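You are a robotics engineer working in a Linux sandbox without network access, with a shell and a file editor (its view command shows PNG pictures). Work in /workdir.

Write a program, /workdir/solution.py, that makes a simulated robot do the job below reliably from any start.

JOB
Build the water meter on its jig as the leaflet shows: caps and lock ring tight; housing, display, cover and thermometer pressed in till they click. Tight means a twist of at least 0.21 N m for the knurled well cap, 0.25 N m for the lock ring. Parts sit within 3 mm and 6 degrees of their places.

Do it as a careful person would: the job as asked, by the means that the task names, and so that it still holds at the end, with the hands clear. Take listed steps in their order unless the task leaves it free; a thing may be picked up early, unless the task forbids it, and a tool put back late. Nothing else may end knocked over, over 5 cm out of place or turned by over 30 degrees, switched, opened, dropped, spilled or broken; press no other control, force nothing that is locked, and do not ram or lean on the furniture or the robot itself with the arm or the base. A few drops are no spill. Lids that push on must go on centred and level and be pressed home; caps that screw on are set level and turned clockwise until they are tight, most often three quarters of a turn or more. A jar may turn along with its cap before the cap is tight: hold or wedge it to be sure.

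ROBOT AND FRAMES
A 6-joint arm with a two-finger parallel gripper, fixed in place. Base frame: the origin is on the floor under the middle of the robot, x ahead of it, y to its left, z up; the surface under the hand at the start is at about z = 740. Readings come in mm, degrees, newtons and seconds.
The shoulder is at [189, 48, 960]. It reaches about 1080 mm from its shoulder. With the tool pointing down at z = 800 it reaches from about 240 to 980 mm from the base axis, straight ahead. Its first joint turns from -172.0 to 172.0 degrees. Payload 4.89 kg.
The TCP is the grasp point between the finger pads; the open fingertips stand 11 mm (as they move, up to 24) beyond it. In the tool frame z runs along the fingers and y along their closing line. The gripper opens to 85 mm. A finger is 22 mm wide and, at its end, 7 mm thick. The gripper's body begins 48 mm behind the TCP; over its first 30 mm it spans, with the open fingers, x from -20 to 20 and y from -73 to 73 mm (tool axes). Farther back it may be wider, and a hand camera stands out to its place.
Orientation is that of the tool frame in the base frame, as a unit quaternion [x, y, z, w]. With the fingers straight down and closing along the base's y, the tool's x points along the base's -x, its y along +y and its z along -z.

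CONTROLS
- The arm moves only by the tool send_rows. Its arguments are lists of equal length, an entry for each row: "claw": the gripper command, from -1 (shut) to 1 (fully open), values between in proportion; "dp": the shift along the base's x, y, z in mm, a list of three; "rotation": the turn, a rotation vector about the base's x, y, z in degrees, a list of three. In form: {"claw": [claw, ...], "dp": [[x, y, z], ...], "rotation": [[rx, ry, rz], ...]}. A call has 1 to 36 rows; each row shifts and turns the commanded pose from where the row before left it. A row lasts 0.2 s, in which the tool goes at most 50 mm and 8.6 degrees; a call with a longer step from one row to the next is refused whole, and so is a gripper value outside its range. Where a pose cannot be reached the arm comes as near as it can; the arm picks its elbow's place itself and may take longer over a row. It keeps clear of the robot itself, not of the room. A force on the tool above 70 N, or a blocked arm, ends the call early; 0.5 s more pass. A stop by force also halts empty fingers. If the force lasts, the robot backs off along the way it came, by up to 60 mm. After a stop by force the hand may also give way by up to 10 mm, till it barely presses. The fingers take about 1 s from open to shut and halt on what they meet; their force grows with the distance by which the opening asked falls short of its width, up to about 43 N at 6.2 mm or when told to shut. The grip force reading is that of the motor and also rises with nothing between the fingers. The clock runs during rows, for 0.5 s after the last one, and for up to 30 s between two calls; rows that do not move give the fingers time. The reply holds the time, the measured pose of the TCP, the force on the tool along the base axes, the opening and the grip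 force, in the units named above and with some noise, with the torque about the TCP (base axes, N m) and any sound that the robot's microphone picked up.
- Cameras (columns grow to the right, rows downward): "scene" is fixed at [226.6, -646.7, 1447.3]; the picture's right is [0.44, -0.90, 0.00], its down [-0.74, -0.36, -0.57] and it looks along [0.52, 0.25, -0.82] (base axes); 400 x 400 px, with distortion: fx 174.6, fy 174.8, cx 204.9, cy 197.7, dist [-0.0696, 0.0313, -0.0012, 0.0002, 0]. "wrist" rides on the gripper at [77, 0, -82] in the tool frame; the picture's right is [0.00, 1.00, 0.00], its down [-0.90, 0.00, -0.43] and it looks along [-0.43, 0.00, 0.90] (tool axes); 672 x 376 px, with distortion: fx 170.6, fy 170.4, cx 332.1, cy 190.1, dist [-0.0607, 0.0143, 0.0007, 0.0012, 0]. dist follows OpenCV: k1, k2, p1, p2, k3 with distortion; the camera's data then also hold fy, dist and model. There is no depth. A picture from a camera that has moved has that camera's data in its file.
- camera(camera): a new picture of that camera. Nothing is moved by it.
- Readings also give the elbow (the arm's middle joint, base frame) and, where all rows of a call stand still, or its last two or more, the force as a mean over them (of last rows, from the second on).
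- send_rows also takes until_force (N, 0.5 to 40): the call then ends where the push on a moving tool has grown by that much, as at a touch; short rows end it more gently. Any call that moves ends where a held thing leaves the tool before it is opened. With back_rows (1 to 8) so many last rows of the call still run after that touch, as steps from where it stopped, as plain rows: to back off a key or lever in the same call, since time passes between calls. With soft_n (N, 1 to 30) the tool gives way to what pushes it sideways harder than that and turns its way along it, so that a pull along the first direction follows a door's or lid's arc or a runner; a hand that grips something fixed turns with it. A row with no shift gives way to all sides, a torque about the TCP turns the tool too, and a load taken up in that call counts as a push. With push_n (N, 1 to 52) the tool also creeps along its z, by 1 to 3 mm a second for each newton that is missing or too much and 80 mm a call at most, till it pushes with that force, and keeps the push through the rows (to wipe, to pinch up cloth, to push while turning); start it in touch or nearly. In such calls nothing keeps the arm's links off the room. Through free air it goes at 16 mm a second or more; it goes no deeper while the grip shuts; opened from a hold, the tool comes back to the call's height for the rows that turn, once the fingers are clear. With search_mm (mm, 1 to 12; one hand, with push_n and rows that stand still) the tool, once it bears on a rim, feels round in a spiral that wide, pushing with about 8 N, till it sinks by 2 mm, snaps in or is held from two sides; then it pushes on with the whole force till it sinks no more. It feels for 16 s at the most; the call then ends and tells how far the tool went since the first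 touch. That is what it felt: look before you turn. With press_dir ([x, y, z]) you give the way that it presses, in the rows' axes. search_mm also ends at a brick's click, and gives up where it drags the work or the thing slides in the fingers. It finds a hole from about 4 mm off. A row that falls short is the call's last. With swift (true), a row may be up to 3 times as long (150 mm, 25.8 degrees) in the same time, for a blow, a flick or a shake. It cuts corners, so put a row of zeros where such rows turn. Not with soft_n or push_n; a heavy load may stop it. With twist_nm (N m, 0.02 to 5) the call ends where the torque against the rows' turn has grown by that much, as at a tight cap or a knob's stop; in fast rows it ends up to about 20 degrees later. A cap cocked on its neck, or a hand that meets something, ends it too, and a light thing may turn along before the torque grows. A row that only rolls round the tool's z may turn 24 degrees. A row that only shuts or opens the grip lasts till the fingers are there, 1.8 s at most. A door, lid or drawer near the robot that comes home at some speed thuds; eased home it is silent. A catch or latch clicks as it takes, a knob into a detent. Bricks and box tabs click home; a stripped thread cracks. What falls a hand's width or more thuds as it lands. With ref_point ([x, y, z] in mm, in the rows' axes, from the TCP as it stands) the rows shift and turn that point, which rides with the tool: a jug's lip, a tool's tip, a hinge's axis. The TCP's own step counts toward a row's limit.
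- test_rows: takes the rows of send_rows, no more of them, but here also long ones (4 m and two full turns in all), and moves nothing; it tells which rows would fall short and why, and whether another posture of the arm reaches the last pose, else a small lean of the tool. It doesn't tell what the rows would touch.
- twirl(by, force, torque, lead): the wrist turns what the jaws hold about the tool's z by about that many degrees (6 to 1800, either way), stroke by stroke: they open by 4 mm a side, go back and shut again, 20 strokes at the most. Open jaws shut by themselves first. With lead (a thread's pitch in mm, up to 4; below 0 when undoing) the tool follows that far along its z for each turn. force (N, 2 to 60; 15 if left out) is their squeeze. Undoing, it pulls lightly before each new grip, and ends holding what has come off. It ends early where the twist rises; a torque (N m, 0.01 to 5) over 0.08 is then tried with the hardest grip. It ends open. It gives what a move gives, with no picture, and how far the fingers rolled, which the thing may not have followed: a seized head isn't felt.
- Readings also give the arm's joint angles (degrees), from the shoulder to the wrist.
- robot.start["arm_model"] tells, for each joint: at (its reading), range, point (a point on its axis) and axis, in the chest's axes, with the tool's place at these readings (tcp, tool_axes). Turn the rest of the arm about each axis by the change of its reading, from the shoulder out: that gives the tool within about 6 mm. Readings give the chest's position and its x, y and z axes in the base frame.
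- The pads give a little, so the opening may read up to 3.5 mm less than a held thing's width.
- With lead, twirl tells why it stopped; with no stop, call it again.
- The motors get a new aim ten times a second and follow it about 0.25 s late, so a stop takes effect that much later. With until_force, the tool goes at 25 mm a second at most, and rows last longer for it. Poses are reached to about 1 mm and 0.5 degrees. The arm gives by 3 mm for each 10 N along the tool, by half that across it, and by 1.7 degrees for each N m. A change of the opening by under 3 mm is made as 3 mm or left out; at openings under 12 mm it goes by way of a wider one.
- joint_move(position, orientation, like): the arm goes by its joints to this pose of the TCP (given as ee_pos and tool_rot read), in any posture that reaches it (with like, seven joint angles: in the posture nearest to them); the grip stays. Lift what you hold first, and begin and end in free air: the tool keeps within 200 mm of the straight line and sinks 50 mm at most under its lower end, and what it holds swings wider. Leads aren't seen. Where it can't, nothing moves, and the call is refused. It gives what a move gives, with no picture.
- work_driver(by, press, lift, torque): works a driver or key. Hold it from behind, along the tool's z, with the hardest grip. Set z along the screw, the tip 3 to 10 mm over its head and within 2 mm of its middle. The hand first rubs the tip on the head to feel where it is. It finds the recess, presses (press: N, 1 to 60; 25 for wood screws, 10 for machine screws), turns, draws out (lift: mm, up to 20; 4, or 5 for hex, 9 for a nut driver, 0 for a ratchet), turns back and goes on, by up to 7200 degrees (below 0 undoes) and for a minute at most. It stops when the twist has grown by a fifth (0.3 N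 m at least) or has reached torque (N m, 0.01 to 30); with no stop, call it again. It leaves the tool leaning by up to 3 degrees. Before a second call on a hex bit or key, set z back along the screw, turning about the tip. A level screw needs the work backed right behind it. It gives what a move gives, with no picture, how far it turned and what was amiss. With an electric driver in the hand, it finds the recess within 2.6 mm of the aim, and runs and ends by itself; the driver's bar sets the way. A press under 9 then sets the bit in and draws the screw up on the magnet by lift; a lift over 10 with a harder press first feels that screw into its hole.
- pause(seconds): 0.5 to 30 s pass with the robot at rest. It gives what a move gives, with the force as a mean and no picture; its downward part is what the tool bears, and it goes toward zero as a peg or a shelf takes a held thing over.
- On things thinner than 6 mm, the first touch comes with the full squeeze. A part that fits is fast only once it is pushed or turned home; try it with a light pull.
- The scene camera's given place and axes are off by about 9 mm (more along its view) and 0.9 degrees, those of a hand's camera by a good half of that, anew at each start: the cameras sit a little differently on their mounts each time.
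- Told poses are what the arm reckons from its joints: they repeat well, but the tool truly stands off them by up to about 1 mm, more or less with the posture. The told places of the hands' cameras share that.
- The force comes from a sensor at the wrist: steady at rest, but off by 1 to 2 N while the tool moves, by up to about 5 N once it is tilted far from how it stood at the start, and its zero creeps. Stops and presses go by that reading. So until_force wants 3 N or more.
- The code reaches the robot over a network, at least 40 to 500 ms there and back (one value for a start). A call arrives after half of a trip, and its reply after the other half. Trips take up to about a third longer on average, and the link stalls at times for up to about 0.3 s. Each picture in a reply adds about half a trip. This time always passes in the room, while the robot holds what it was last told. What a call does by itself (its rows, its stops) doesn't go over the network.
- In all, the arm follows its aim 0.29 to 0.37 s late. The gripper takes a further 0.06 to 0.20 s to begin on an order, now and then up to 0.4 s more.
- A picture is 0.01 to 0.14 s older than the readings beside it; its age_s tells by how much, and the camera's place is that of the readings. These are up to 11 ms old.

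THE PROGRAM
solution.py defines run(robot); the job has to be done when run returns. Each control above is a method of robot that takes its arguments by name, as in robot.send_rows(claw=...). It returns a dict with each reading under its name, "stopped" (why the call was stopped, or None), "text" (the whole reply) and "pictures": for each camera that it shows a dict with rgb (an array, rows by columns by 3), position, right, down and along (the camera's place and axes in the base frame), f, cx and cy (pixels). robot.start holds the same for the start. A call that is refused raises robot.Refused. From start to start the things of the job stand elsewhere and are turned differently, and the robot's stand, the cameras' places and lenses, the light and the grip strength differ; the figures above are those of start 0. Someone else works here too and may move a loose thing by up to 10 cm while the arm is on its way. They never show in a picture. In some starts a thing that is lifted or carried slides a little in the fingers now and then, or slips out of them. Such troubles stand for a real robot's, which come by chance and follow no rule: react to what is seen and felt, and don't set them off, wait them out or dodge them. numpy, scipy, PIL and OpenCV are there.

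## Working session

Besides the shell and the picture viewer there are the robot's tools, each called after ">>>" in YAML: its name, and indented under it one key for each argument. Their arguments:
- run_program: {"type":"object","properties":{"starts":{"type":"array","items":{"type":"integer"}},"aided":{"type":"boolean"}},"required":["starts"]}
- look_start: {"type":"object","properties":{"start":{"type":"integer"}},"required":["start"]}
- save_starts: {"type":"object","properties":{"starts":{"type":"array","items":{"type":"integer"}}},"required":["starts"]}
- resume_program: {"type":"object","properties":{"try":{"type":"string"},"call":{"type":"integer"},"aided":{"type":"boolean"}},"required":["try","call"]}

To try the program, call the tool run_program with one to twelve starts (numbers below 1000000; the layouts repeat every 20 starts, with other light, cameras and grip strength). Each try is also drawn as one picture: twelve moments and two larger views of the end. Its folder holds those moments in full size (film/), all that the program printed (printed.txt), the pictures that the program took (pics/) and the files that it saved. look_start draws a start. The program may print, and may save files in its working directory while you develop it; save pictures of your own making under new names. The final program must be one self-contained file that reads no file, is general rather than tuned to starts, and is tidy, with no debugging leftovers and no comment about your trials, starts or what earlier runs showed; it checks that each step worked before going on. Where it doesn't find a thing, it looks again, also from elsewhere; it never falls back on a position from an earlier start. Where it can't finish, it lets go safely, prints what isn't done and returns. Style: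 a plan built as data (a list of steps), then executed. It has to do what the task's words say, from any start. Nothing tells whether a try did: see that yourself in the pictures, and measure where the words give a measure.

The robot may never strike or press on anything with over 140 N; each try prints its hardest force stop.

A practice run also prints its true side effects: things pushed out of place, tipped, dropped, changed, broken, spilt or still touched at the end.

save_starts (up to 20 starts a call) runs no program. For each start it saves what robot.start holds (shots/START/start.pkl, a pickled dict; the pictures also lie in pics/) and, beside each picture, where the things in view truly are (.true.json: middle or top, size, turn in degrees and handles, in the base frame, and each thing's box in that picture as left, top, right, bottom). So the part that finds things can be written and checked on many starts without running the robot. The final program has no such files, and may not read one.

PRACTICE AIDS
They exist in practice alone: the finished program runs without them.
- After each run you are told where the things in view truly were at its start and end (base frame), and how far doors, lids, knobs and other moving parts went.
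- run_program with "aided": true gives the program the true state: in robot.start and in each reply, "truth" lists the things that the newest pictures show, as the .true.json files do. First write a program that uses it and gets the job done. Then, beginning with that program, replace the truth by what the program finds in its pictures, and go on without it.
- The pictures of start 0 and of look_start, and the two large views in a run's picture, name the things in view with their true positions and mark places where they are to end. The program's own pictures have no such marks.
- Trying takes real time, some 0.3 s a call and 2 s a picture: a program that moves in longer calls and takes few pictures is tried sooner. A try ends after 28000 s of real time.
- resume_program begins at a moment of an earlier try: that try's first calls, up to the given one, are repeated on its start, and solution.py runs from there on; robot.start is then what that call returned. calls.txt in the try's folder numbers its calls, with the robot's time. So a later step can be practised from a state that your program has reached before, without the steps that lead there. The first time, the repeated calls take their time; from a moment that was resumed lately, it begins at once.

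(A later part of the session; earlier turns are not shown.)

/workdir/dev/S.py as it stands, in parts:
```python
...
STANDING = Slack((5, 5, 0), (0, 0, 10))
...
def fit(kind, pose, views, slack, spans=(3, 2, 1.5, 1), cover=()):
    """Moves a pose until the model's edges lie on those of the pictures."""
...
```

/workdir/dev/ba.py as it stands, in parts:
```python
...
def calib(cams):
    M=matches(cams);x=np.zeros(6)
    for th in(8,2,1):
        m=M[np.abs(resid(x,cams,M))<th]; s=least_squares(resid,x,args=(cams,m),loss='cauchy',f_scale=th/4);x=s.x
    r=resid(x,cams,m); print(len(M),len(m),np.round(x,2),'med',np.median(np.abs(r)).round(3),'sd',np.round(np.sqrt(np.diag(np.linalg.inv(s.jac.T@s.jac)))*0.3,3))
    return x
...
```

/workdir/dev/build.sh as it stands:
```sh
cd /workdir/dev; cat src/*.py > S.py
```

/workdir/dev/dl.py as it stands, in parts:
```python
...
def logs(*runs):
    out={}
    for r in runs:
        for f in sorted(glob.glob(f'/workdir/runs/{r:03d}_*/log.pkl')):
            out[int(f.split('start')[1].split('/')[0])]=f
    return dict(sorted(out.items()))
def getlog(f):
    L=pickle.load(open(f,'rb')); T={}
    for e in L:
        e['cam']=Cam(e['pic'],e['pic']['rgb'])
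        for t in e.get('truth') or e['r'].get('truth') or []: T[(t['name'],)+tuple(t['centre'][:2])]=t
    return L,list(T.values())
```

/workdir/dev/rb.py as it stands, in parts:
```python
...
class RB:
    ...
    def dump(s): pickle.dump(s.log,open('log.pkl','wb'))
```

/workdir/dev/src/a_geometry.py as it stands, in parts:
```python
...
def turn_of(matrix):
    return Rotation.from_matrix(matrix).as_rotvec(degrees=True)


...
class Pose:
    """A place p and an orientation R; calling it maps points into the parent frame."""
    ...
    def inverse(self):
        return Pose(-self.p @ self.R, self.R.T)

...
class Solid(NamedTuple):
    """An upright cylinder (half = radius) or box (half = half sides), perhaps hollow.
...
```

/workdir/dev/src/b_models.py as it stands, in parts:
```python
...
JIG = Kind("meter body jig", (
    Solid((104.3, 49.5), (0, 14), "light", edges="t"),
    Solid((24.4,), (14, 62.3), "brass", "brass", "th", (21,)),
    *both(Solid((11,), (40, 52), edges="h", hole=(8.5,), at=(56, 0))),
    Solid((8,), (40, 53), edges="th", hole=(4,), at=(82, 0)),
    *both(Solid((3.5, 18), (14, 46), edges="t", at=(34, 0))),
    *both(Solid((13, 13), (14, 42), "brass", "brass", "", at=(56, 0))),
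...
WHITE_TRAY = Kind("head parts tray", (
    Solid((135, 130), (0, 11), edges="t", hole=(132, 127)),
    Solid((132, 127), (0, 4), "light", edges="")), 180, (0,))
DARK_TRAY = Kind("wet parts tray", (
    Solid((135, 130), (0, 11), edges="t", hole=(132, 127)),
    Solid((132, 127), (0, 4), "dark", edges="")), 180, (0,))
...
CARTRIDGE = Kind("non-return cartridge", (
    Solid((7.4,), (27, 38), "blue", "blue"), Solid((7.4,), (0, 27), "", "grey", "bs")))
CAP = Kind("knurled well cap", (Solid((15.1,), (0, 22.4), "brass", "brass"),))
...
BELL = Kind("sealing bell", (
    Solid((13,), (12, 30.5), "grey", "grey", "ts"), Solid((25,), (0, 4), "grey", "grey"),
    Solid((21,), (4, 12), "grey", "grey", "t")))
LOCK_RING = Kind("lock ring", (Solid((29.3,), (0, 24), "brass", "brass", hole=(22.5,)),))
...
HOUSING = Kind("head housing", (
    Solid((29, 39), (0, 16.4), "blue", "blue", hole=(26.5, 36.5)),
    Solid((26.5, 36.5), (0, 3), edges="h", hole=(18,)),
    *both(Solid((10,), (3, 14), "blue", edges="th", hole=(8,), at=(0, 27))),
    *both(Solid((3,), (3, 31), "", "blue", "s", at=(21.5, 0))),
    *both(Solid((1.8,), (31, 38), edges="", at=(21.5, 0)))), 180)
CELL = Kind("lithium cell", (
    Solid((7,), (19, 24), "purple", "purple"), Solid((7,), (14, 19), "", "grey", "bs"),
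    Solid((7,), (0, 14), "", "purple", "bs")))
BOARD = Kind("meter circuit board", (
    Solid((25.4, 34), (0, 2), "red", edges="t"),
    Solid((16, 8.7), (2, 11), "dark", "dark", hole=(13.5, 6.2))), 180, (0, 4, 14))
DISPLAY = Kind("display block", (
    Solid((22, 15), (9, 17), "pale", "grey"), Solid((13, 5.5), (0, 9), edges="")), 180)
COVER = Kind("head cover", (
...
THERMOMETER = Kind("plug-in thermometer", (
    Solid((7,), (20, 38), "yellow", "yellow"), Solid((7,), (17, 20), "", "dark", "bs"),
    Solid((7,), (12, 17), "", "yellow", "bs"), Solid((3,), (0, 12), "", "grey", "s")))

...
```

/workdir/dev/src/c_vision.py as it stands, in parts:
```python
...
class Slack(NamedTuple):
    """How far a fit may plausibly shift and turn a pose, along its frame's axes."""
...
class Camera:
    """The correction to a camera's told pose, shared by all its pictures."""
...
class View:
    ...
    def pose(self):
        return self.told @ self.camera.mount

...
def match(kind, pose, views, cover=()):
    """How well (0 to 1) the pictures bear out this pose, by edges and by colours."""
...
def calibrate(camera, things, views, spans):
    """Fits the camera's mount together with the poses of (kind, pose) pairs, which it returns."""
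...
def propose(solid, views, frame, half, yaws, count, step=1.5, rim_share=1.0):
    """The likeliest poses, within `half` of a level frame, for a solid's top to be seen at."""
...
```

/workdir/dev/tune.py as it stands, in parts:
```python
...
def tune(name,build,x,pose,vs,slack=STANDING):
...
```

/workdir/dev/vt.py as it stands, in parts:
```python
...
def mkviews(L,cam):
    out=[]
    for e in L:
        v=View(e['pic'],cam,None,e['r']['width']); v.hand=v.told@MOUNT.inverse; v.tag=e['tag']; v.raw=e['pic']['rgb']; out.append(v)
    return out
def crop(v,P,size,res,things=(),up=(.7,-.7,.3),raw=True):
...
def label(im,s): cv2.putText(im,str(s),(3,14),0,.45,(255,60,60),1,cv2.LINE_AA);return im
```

View /workdir/dev/a.png

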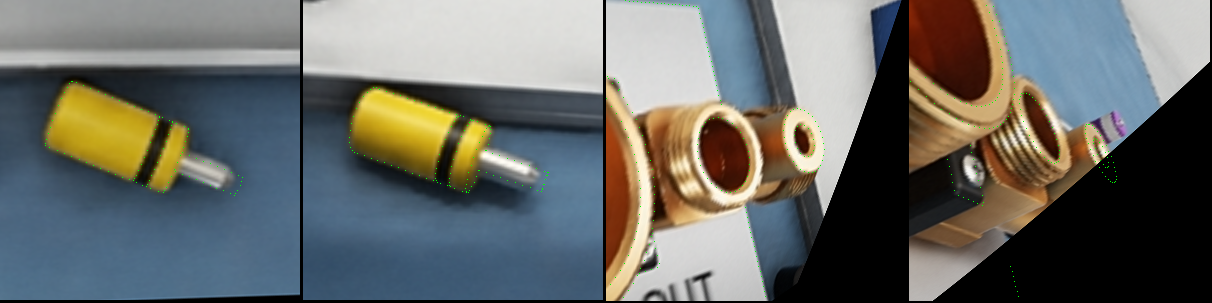

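```bash
cd /workdir/dev
python3 - <<'EOF'
import re
p='src/b_models.py';s=open(p).read()
def rep(a,b):
    global s
    assert a in s,a
    s=s.replace(a,b)
rep('Solid((104.3, 49.5), (0, 14)','Solid((104.3, 49.5), (0, 13.8)')
rep('Solid((24.4,), (14, 62.3)','Solid((24.3,), (14, 62.3)')
rep('hole=(8.5,), at=(56, 0)','hole=(8.3,), at=(56, 0)')
rep('Solid((8,), (40, 53), edges="th", hole=(4,), at=(82, 0))','Solid((7.9,), (40, 56.2), edges="th", hole=(3.8,), at=(81, 0))')
rep('Solid((3.5, 18), (14, 46), edges="t", at=(34, 0))','Solid((4.7, 19.7), (14, 44.3), edges="t", at=(33, 0))')
rep('Solid((7.4,), (27, 38), "blue", "blue"), Solid((7.4,), (0, 27)','Solid((7.4,), (26.5, 37.7), "blue", "blue"), Solid((7.4,), (0, 26.5)')
rep('''Solid((13,), (12, 30.5), "grey", "grey", "ts"), Solid((25,), (0, 4), "grey", "grey"),
    Solid((21,), (4, 12), "grey", "grey", "t")))''','''Solid((12.9,), (12, 31), "grey", "grey", "ts"), Solid((24.6,), (4, 11), "grey", "grey", "ts"),
    Solid((20,), (0, 4), edges="")))''')
rep('(0, 16.4), "blue"','(0, 16.2), "blue"')
rep('Solid((26.5, 36.5), (0, 3), edges="h", hole=(18,))','Solid((26.5, 36.5), (0, 4), edges="h", hole=(17.5,))')
rep('Solid((10,), (3, 14), "blue", edges="th", hole=(8,), at=(0, 27))','Solid((9.6,), (4, 15.5), "blue", edges="th", hole=(7.75,), at=(0, 27.5))')
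rep('Solid((3,), (3, 31), "", "blue", "s", at=(21.5, 0))','Solid((3.3,), (4, 31), "", "blue", "s", at=(21.5, 0))')
rep('''Solid((7,), (19, 24), "purple", "purple"), Solid((7,), (14, 19), "", "grey", "bs"),
    Solid((7,), (0, 14), "", "purple", "bs")))''','''Solid((7,), (21, 24), "purple", "purple", "ts"), Solid((7,), (16.4, 21), "", "grey", "bs"),
    Solid((7,), (0, 16.4), "", "purple", "bs")))''')
rep('hole=(13.5, 6.2)','hole=(13.5, 5.9)')
rep('''Solid((22, 15), (9, 17), "pale", "grey"), Solid((13, 5.5), (0, 9), edges="")), 180)''','''Solid((22, 15), (9, 17), "pale", "grey"), Solid((13, 5.5), (0, 9), edges=""),
    Solid((18.8, 11), (17, 17.01), edges="t")), 180)''')
rep('''Solid((7,), (20, 38), "yellow", "yellow"), Solid((7,), (17, 20), "", "dark", "bs"),
    Solid((7,), (12, 17), "", "yellow", "bs"), Solid((3,), (0, 12), "", "grey", "s")))''','''Solid((7,), (18.8, 37.5), "yellow", "yellow"), Solid((7,), (16, 18.8), "", "dark", "bs"),
    Solid((7,), (12.5, 16), "", "yellow", "bs"), Solid((2.7,), (0, 12.5), "", "grey", "s")))''')
open(p,'w').write(s)
EOF
cat > t2.py <<'EOF'
from vt import *
import time,sys,ba
out={}
for s,f in dl.logs(7,8).items():
    L,T=dl.getlog(f);cam=Camera();V=mkviews(L,cam);t0=time.time()
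    hv=[v for v in V if v.tag=='hover'];fr=Pose((*(hv[0].pose.p[:2]+np.array([.707,-.707])*110),740),yaw=-135)
    seeds=propose(JIG.solids[0],hv,fr,(250,200),np.arange(-24,25,4),5,3)
    c=[fit(JIG,p,hv,Slack((9,9,0),(0,0,5))) for p in seeds];sc=[match(JIG,p,hv) for p in c];jig=c[np.argmax(sc)]
    vs=V[2:]
    jig,=calibrate(cam,[(JIG,jig)],vs,(6,5,4,3,2,1.5,1))
    m1=np.r_[cam.mount.p,turn_of(cam.mount.R)];j1=jig
    tr=[]
    for k,x in((WHITE_TRAY,300),(DARK_TRAY,-300)):
        seeds=propose(k.solids[0]._replace(top=k.solids[1].top,hole=()),vs,jig+jig.R@(x,-60,0),(270,230),np.arange(-24,25,2),3,3)
        c=[fit(k,p,vs,STANDING) for p in seeds];sc2=[match(k,p,vs) for p in c];tr.append((k,c[np.argmax(sc2)],max(sc2)))
    jig,a,b=calibrate(cam,[(JIG,jig)]+[t[:2] for t in tr],vs,(2,1.5,1))
    m2=np.r_[cam.mount.p,turn_of(cam.mount.R)]
    tj=[t['centre'] for t in T if 'jig' in t['name']]
    print(s,np.round(sorted(sc)[::-1][:2],2),'jig',j1.p,jig.p,round(jig.yaw,2),tj,'trays',[np.r_[jig.inverse(p.p),p.yaw,t[2]].round(1).tolist() for p,t in zip((a,b),tr)],round(time.time()-t0))
    print('    ',m1,m2,end=' ')
    if len(sys.argv)>1: ba.calib([e['cam'] for e in L[2:]])
    else: print()
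    out[s]=(m2,jig.p,jig.yaw,a.p,a.yaw,b.p,b.yaw)
pickle.dump(out,open('cal.pkl','wb'))
EOF
sh build.sh; python3 t2.py 1
```

```text
0 [0.52 0.22] jig [ 633.33 -370.41  740.35] [ 633.43 -370.32  740.4 ] -134.99 [[633.0, -371.0, 771.0]] trays [[311.3, -76.0, 0.1, -135.8, 0.5], [-272.5, -80.7, 0.1, -138.1, 0.4]] 4
     [ 1.14  0.06  2.95 -0.18 -0.08  0.06] [ 1.25  0.36  2.95 -0.1  -0.07  0.06] 1645 917 [ 1.53  0.85  2.34 -0.1  -0.02  0.06] med 0.144 sd [0.17 0.18 0.2  0.04 0.03 0.02]
1 [0.61 0.34] jig [ 632.52 -228.88  739.77] [ 632.53 -228.82  740.1 ] -134.96 [[633.0, -230.0, 771.0]] trays [[281.8, -58.2, 0.0, -135.0, 0.5], [-269.7, -31.6, -0.9, -132.4, 0.5]] 4
     [-0.05 -2.08 -8.18 -0.19  0.16 -0.2 ] [ 0.13 -2.1  -8.51 -0.23  0.14 -0.21] 1847 1008 [-0.32 -1.65 -8.66 -0.17  0.23 -0.21] med 0.143 sd [0.11 0.19 0.17 0.04 0.02 0.02]
3 [0.7  0.23] jig [ 526.97 -336.45  740.6 ] [ 526.92 -336.46  740.46] -135.06 [] trays [[305.5, -26.7, 0.0, -125.1, 0.6], [-279.2, -51.0, -0.1, -138.2, 0.5]] 4
     [ 0.24  1.18 -0.27 -0.21  0.06 -0.39] [ 0.22  1.01 -0.16 -0.23  0.05 -0.38] 1970 879 [ 0.04  1.14  0.02 -0.18  0.09 -0.39] med 0.157 sd [0.13 0.2  0.2  0.04 0.03 0.02]
4 [0.48 0.14] jig [ 668.17 -406.86  739.77] [ 668.21 -406.88  739.79] -134.95 [[668.0, -407.0, 771.0]] trays [[308.2, -75.3, 0.0, -132.9, 0.5], [-295.6, -85.5, -0.6, -135.2, 0.5]] 3
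     [ 0.18 -0.29  7.9  -0.15 -0.37  0.47] [ 0.22 -0.28  7.91 -0.16 -0.38  0.46] 2628 1537 [ 0.19  0.2   7.71 -0.12 -0.36  0.5 ] med 0.129 sd [0.12 0.13 0.14 0.03 0.02 0.01]
5 [0.5  0.21] jig [ 739.66 -335.44  740.68] [ 739.65 -335.42  740.61] -135.04 [] trays [[290.6, -4.1, 0.3, -134.9, 0.5], [-292.8, -68.2, 0.1, -137.5, 0.6]] 3
     [-1.17  6.24 11.77 -0.15  0.15  0.11] [-1.27  6.3  11.86 -0.12  0.18  0.11] 2454 934 [-1.29  6.38 11.69 -0.11  0.21  0.12] med 0.143 sd [0.08 0.18 0.22 0.04 0.02 0.02]
7 [0.54 0.19] jig [ 597.74 -264.62  739.73] [ 597.75 -264.62  739.69] -135.02 [] trays [[308.5, -42.8, 0.3, -135.2, 0.5], [-297.1, -71.1, -0.2, -138.0, 0.5]] 4
     [ 0.65 -3.54  2.86  0.38 -0.01  0.13] [ 0.7  -3.6   2.9   0.37 -0.02  0.12] 2038 1211 [ 0.46 -3.14  2.52  0.43  0.03  0.13] med 0.136 sd [0.11 0.14 0.16 0.03 0.02 0.01]
8 [0.56 0.18] jig [ 633.49 -371.19  740.17] [ 633.51 -371.16  739.89] -135.06 [[633.0, -371.0, 771.0]] trays [[310.6, -52.5, 0.4, -140.2, 0.5], [-262.1, -55.1, -0.3, -135.1, 0.5]] 3
     [-4.95 -1.02  6.09 -0.46 -0.23  0.02] [-5.01 -1.31  6.3  -0.5  -0.2   0.03] 1972 1119 [-4.98 -0.9   5.95 -0.52 -0.12  0.06] med 0.136 sd [0.15 0.15 0.15 0.04 0.03 0.02]
11 [0.7  0.35] jig [ 597.1  -194.01  739.88] [ 597.12 -194.05  739.94] -135.08 [[598.0, -194.0, 771.0]] trays [[281.7, -54.9, 0.5, -135.0, 0.6], [-270.4, -72.4, 0.1, -132.5, 0.5]] 4
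     [ 5.21  5.56 -0.21  0.41  0.5   0.32] [ 5.29  5.69 -0.22  0.43  0.47  0.31] 1834 795 [ 5.25  5.77 -0.21  0.44  0.49  0.31] med 0.125 sd [0.14 0.2  0.2  0.04 0.03 0.02]
12 [0.56 0.27] jig [ 562.98 -370.81  740.11] [ 563.02 -370.82  739.86] -134.94 [] trays [[298.9, -48.0, 0.4, -135.9, 0.6], [-286.3, -77.6, -0.0, -140.1, 0.6]] 5
     [ 0.66  8.41 -3.87  0.3  -0.6  -0.35] [ 0.62  8.1  -3.68  0.23 -0.59 -0.33] 2273 859 [ 0.19  8.39 -3.38  0.34 -0.46 -0.26] med 0.163 sd [0.12 0.22 0.22 0.04 0.03 0.02]
13 [0.64 0.26] jig [ 667.48 -336.    740.66] [ 667.51 -335.97  740.65] -135.05 [[668.0, -336.0, 771.0]] trays [[294.5, -49.3, 0.3, -138.8, 0.6], [-261.9, -57.9, -0.0, -135.1, 0.5]] 5
     [-1.03 -1.19 -5.98  0.17  0.41 -0.69] [-1.   -1.09 -5.96  0.2   0.41 -0.68] 1952 921 [-0.81 -0.68 -6.06  0.28  0.38 -0.7 ] med 0.156 sd [0.14 0.2  0.21 0.04 0.03 0.02]
14 [0.49 0.2 ] jig [ 597.44 -264.39  739.06] [ 597.46 -264.3   739.03] -135.03 [[598.0, -265.0, 771.0]] trays [[303.2, -43.0, 0.2, -139.2, 0.5], [-303.8, -41.1, -0.1, -119.6, 0.5]] 4
     [-5.88 -2.64 -9.09 -0.25  0.53  0.46] [-5.84 -2.53 -9.05 -0.2   0.54  0.46] 1848 878 [-6.07 -1.84 -9.77 -0.08  0.63  0.49] med 0.158 sd [0.13 0.2  0.17 0.05 0.03 0.02]
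15 [0.67 0.3 ] jig [ 668.59 -336.34  740.98] [ 668.6  -336.31  740.84] -135.07 [[668.0, -336.0, 771.0]] trays [[315.1, -4.1, 0.8, -138.3, 0.5], [-262.0, -58.1, 0.1, -135.2, 0.5]] 4
     [-3.42 -0.47 -1.08 -0.52  0.12  0.22] [-3.39 -0.61 -0.99 -0.54  0.12  0.22] 1596 878 [-3.08 -0.69 -0.56 -0.5   0.02  0.16] med 0.141 sd [0.14 0.19 0.19 0.04 0.03 0.02]
17 [0.71 0.29] jig [ 526.44 -265.64  739.99] [ 526.43 -265.69  740.02] -135.04 [] trays [[288.6, -56.0, 0.3, -131.9, 0.6], [-294.3, -65.2, -0.1, -139.9, 0.5]] 4
     [-2.23 -4.02 -0.62  0.12 -0.12  0.18] [-2.18 -3.95 -0.61  0.13 -0.14  0.17] 1999 1085 [-2.15 -3.67 -0.92  0.18 -0.14  0.12] med 0.125 sd [0.13 0.17 0.18 0.03 0.03 0.02]
19 [0.41 0.2 ] jig [ 776.05 -299.52  741.78] [ 775.02 -299.61  741.2 ] -134.92 [[774.0, -301.0, 771.0]] trays [[282.3, -54.4, -0.5, -135.0, 0.4], [-296.2, -70.3, 0.6, -137.1, 0.4]] 5
     [-3.47 -1.67 -9.39 -1.16  0.03 -0.46] [ -3.65  -0.59 -11.04  -0.66   0.02  -0.45] 2083 947 [ -3.01  -0.12 -12.75  -0.24  -0.25  -0.4 ] med 0.121 sd [0.13 0.21 0.18 0.04 0.03 0.02]
```

```bash
cd /workdir; ls; ls dev dev/src; wc -l dev/src/*.py
```

```text
dev
pics
runs
shots
solution.py
start0
dev:
S.py
__pycache__
a.png
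b.png
ba.py
bench_test.py
build.sh
c.png
cal.pkl
collect.py
dl.py
leaf0.png
leaf1.png
leaf2.png
meas.py
rb.py
s.png
src
t1.py
t2.py
tune.py
vt.py
w0.png
w1.png

dev/src:
a_geometry.py
b_models.py
c_vision.py
  220 dev/src/a_geometry.py
   94 dev/src/b_models.py
  253 dev/src/c_vision.py
  567 total
```

```bash
cd /workdir/dev; cat src/a_geometry.py src/b_models.py
```

```text
"""Builds the water meter on its jig, step by step as the leaflet shows.

Every thing is a model of a few cylinders and boxes. The models are fitted to the edges in
the wrist camera's pictures, which gives the camera's true mount, the place of each part, how
it lies in the fingers and whether it sits. Units are mm, degrees and newtons.
"""
from dataclasses import dataclass, field
from functools import cached_property, lru_cache
from itertools import product
from typing import NamedTuple

import cv2
import numpy as np
from scipy.ndimage import maximum_filter
from scipy.spatial.transform import Rotation

X, Y, Z = np.eye(3)
BENCH_Z = 740.0


class Trouble(Exception):
    """A step did not work out."""


# ---------------------------------------------------------------- poses and shapes

def unit(v):
    return v / (np.linalg.norm(v, axis=-1, keepdims=True) + 1e-12)


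def wrap(angle, period=360):
    return (angle + period / 2) % period - period / 2


def heading(v):
    return np.degrees(np.arctan2(v[1], v[0]))


def turn(vector):
    return Rotation.from_rotvec(vector, degrees=True).as_matrix()


def turn_of(matrix):
    return Rotation.from_matrix(matrix).as_rotvec(degrees=True)


def angle_between(a, b):
    return np.degrees(np.arccos(np.clip(unit(a) @ unit(b), -1, 1)))


class Pose:
    """A place p and an orientation R; calling it maps points into the parent frame."""

    def __init__(self, p=(0, 0, 0), R=None, yaw=0):
        self.p = np.array(p, float)
        self.R = turn(Z * yaw) if R is None else R

    def __call__(self, points):
        return np.asarray(points) @ self.R.T + self.p

    def __matmul__(self, other):
        return Pose(self(other.p), self.R @ other.R)

    def __add__(self, shift):
        return Pose(self.p + shift, self.R)

    @cached_property
    def inverse(self):
        return Pose(-self.p @ self.R, self.R.T)

    @property
    def yaw(self):
        return heading(self.R[:, 0])

    @property
    def tilt(self):
        return angle_between(self.R[:, 2], Z)

    def turned(self, vector, about):
        return Pose(about + turn(vector) @ (self.p - about), turn(vector) @ self.R)


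class Solid(NamedTuple):
    """An upright cylinder (half = radius) or box (half = half sides), perhaps hollow.

    Paints name the colours of its top and its side. `edges` tells which of its edges show
    well: t(op), b(ottom), s(ides) and the h(ole's rim).
    """
    half: tuple
    z: tuple
    top: str = ""
    side: str = ""
    edges: str = "tbsh"
    hole: tuple = ()
    at: tuple = (0, 0)


@lru_cache(maxsize=None)
def loop(half, step):
    """Points round a circle or rectangle, with their outward normals."""
    if len(half) == 1:
        a = np.linspace(0, 2 * np.pi, max(12, int(2 * np.pi * half[0] / step)), endpoint=False)
        normals = np.c_[np.cos(a), np.sin(a), 0 * a]
        return normals * half[0], normals
    points, normals = [], []
    for k, sign in product((0, 1), (-1, 1)):
        for s in spaced(-half[1 - k], half[1 - k], step):
            normals.append(sign * (X, Y)[k])
            points.append(normals[-1] * half[k] + s * (Y, X)[k])
    return np.array(points), np.array(normals)


def spaced(low, high, step):
    count = max(1, round((high - low) / step))
    return low + (np.arange(count) + 0.5) * (high - low) / count


def inside(half, xy):
    if len(half) == 1:
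        return np.linalg.norm(xy, axis=-1) < half[0]
    return (np.abs(xy) < half).all(-1)


def slab(start, way, low, high):
    way = np.where(np.abs(way) < 1e-9, 1e-9, way)
    a, b = (low - start) / way, (high - start) / way
    return np.minimum(a, b), np.maximum(a, b)


def passage(half, start, way):
    """Where rays enter and leave an endless upright cylinder or box."""
    if len(half) == 2:
        enter, leave = slab(start, way, -np.array(half), np.array(half))
        return enter.max(1), leave.min(1)
    a, b = (way * way).sum(1) + 1e-12, (start * way).sum(1)
    root = np.sqrt(np.maximum(b * b - a * ((start * start).sum(1) - half[0] ** 2), 0))
    return (-b - root) / a, (-b + root) / a


def hidden(solids, points, eye):
    """Which points the solids hide from the eye."""
    way = unit(eye - points)
    result = np.zeros(len(points), bool)
    for solid in solids:
        start = points[:, :2] - solid.at
        enter, leave = passage(solid.half, start, way[:, :2])
        low, high = slab(points[:, 2], way[:, 2], *solid.z)
        enter, leave = np.maximum(np.maximum(enter, low), 0), np.minimum(leave, high)
        depth = leave - enter
        if solid.hole:
            hole_in, hole_out = passage(solid.hole, start, way[:, :2])
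            depth -= np.maximum(np.minimum(leave, hole_out) - np.maximum(enter, hole_in), 0)
        result |= depth > 0.3
    return result


def outline(solids, eye, step):
    """Points on the edges that the eye sees, with the edges' directions."""
    points, ways = [], []
    for solid in solids:
        middle = np.array([*solid.at, 0])
        for key, half, z in (("t", solid.half, solid.z[1]), ("b", solid.half, solid.z[0]),
                             ("h", solid.hole, solid.z[1])):
            if half and key in solid.edges:
                rim, normals = loop(half, step)
                points.append(rim + middle + Z * z)
                ways.append(normals[:, (1, 0, 2)] * (-1, 1, 0))
        if "s" not in solid.edges:
            continue
        if len(solid.half) == 2:
            feet = np.array(list(product((-1, 1), (-1, 1), (0,)))) * (*solid.half, 0)
        else:
            to_eye = (eye - middle)[:2]
            spread = np.arccos(min(1, solid.half[0] / (np.linalg.norm(to_eye) + 1e-9)))
            a = np.arctan2(to_eye[1], to_eye[0]) + np.array([-spread, spread])
            feet = np.c_[np.cos(a), np.sin(a), 0 * a] * solid.half[0]
        steep = np.linalg.norm(unit(eye - middle)[:2])
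        if steep > 0.2:
            for z in spaced(*solid.z, step / steep):
                points.append(feet + middle + Z * z)
                ways.append(np.tile(Z, (len(feet), 1)))
    points, ways = np.vstack(points), np.vstack(ways)
    seen = ~hidden(solids, points, eye)
    return points[seen], ways[seen]


@lru_cache(maxsize=None)
def skin(solids, step):
    """Points on the tops and sides of solids, with their normals and paints."""
    points, normals, paints = [], [], []
    for solid in solids:
        middle = np.array([*solid.at, 0])
        rim, outward = loop(solid.half, step)
        for z in spaced(*solid.z, step):
            points.append(rim + middle + Z * z)
            normals.append(outward)
            paints += [solid.side] * len(rim)
        inner = solid.hole[0] if solid.hole else 0
        for inset in spaced(0, min(solid.half) - min(solid.hole or (inner,)), step):
            ring = loop(tuple(h - inset for h in solid.half), step)[0]
            points.append(ring + middle + Z * solid.z[1])
            normals.append(np.tile(Z, (len(ring), 1)))
            paints += [solid.top] * len(ring)
    return np.vstack(points), np.vstack(normals), np.array(paints)


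def distance(solids, points):
    """How far each point lies outside the solids (negative within)."""
    result = np.full(points.shape[:-1], np.inf)
    for solid in solids:
        xy = points[..., :2] - solid.at
        if len(solid.half) == 1:
            sideways = np.linalg.norm(xy, axis=-1, keepdims=True) - solid.half[0]
        else:
            sideways = np.abs(xy) - solid.half
        upward = np.abs(points[..., 2:] - np.mean(solid.z)) - (solid.z[1] - solid.z[0]) / 2
        gap = np.concatenate([sideways, upward], -1)
        result = np.minimum(result, np.linalg.norm(np.maximum(gap, 0), axis=-1) + np.minimum(gap.max(-1), 0))
    return result


# ---------------------------------------------------------------- the things

@dataclass(frozen=True)
class Kind:
    """A kind of thing: its solids (origin under its middle), the first being its telltale top."""
    name: str
    solids: tuple
    period: int = 0             # turn after which it looks the same; 0 for a round thing
    lifts: tuple = (0, 4)       # heights over the bench at which it may stand

    @cached_property
    def height(self):
        return max(s.z[1] for s in self.solids)

    @cached_property
    def radius(self):
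        return max(np.linalg.norm(s.half) + np.linalg.norm(s.at) for s in self.solids)


def both(solid):
    return solid, solid._replace(at=tuple(-np.array(solid.at)))


JIG = Kind("meter body jig", (
    Solid((104.3, 49.5), (0, 13.8), "light", edges="t"),
    Solid((24.3,), (14, 62.3), "brass", "brass", "th", (21,)),
    *both(Solid((11,), (40, 52), edges="h", hole=(8.3,), at=(56, 0))),
    Solid((7.9,), (40, 56.2), edges="th", hole=(3.8,), at=(81, 0)),
    *both(Solid((4.7, 19.7), (14, 44.3), edges="t", at=(33, 0))),
    *both(Solid((13, 13), (14, 42), "brass", "brass", "", at=(56, 0))),
    *both(Solid((35, 12), (18, 40), "brass", edges="", at=(68, 0))),
), 360, (0,))
WHITE_TRAY = Kind("head parts tray", (
    Solid((135, 130), (0, 11), edges="t", hole=(132, 127)),
    Solid((132, 127), (0, 4), "light", edges="")), 180, (0,))
DARK_TRAY = Kind("wet parts tray", (
    Solid((135, 130), (0, 11), edges="t", hole=(132, 127)),
    Solid((132, 127), (0, 4), "dark", edges="")), 180, (0,))
HOLDER = Kind("thermometer holder", (Solid((7,), (0, 13), "grey", "grey", hole=(3.5,)),), lifts=(4,))
LEAFLET = Kind("leaflet", (Solid((215, 152), (-3, 0), "light", edges="t", at=(0, 152)),), 360)

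STRAINER = Kind("mesh strainer", (Solid((7.5,), (0, 37.5), "grey", "dark", "ts"),))
CARTRIDGE = Kind("non-return cartridge", (
    Solid((7.4,), (26.5, 37.7), "blue", "blue"), Solid((7.4,), (0, 26.5), "", "grey", "bs")))
CAP = Kind("knurled well cap", (Solid((15.1,), (0, 22.4), "brass", "brass"),))
CHAMBER = Kind("measuring chamber", (Solid((19.4,), (0, 38), "light", "grey", hole=(16.3,)),))
IMPELLER = Kind("impeller", (
    Solid((5.5,), (0, 45), "orange", "orange", "ts"), Solid((3.3,), (45, 53), "orange", "orange", "s"),
    Solid((15,), (0, 16), edges="")))
SEAL = Kind("bowl seal", (Solid((24.9,), (0, 5), "green", "green", hole=(20,)),), lifts=(0, 4, 10))
MAGNET = Kind("drive magnet", (Solid((9,), (0, 9), "dark", "dark", hole=(4.6,)),))
BELL = Kind("sealing bell", (
    Solid((12.9,), (12, 31), "grey", "grey", "ts"), Solid((24.6,), (4, 11), "grey", "grey", "ts"),
    Solid((20,), (0, 4), edges="")))
LOCK_RING = Kind("lock ring", (Solid((29.3,), (0, 24), "brass", "brass", hole=(22.5,)),))
SHIELD = Kind("shield ring", (Solid((16.7,), (0, 12.3), "grey", "grey", hole=(14.5,)),))
HOUSING = Kind("head housing", (
    Solid((29, 39), (0, 16.2), "blue", "blue", hole=(26.5, 36.5)),
    Solid((26.5, 36.5), (0, 4), edges="h", hole=(17.5,)),
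    *both(Solid((9.6,), (4, 15.5), "blue", edges="th", hole=(7.75,), at=(0, 27.5))),
    *both(Solid((3.3,), (4, 31), "", "blue", "s", at=(21.5, 0))),
    *both(Solid((1.8,), (31, 38), edges="", at=(21.5, 0)))), 180)
CELL = Kind("lithium cell", (
    Solid((7,), (21, 24), "purple", "purple", "ts"), Solid((7,), (16.4, 21), "", "grey", "bs"),
    Solid((7,), (0, 16.4), "", "purple", "bs")))
BOARD = Kind("meter circuit board", (
    Solid((25.4, 34), (0, 2), "red", edges="t"),
    Solid((16, 8.7), (2, 11), "dark", "dark", hole=(13.5, 5.9))), 180, (0, 4, 14))
DISPLAY = Kind("display block", (
    Solid((22, 15), (9, 17), "pale", "grey"), Solid((13, 5.5), (0, 9), edges=""),
    Solid((18.8, 11), (17, 17.01), edges="t")), 180)
COVER = Kind("head cover", (
    Solid((29, 39), (0, 40), "dark", "dark", "tbs"), Solid((19.7, 12.8), (40, 40.1), edges="t")), 180)
THERMOMETER = Kind("plug-in thermometer", (
    Solid((7,), (18.8, 37.5), "yellow", "yellow"), Solid((7,), (16, 18.8), "", "dark", "bs"),
    Solid((7,), (12.5, 16), "", "yellow", "bs"), Solid((2.7,), (0, 12.5), "", "grey", "s")))


def tip_depth(width):
    """How far the fingertips stand beyond the TCP; the linkage swings them out as they shut."""
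    return 24.5 - 57 + np.sqrt(57 ** 2 - (width / 2 - 5.5) ** 2)


def hand_solids(width):
    """The gripper and its camera in the tool frame, whose z runs along the fingers."""
    tip, gap = tip_depth(width), width / 2
    return (*both(Solid((11, 3.75), (tip - 38, tip), at=(0, gap + 3.75))),
            *both(Solid((11, 7), (tip - 38, tip - 17), at=(0, gap + 7))),
            *both(Solid((19, 15), (tip - 75, tip - 38), at=(0, gap + 14))),
            Solid((20, gap + 31), (-80, -48)),
            Solid((45,), (-230, -70)),
            Solid((22, 45), (-110, -72), at=(77, 0)))
```

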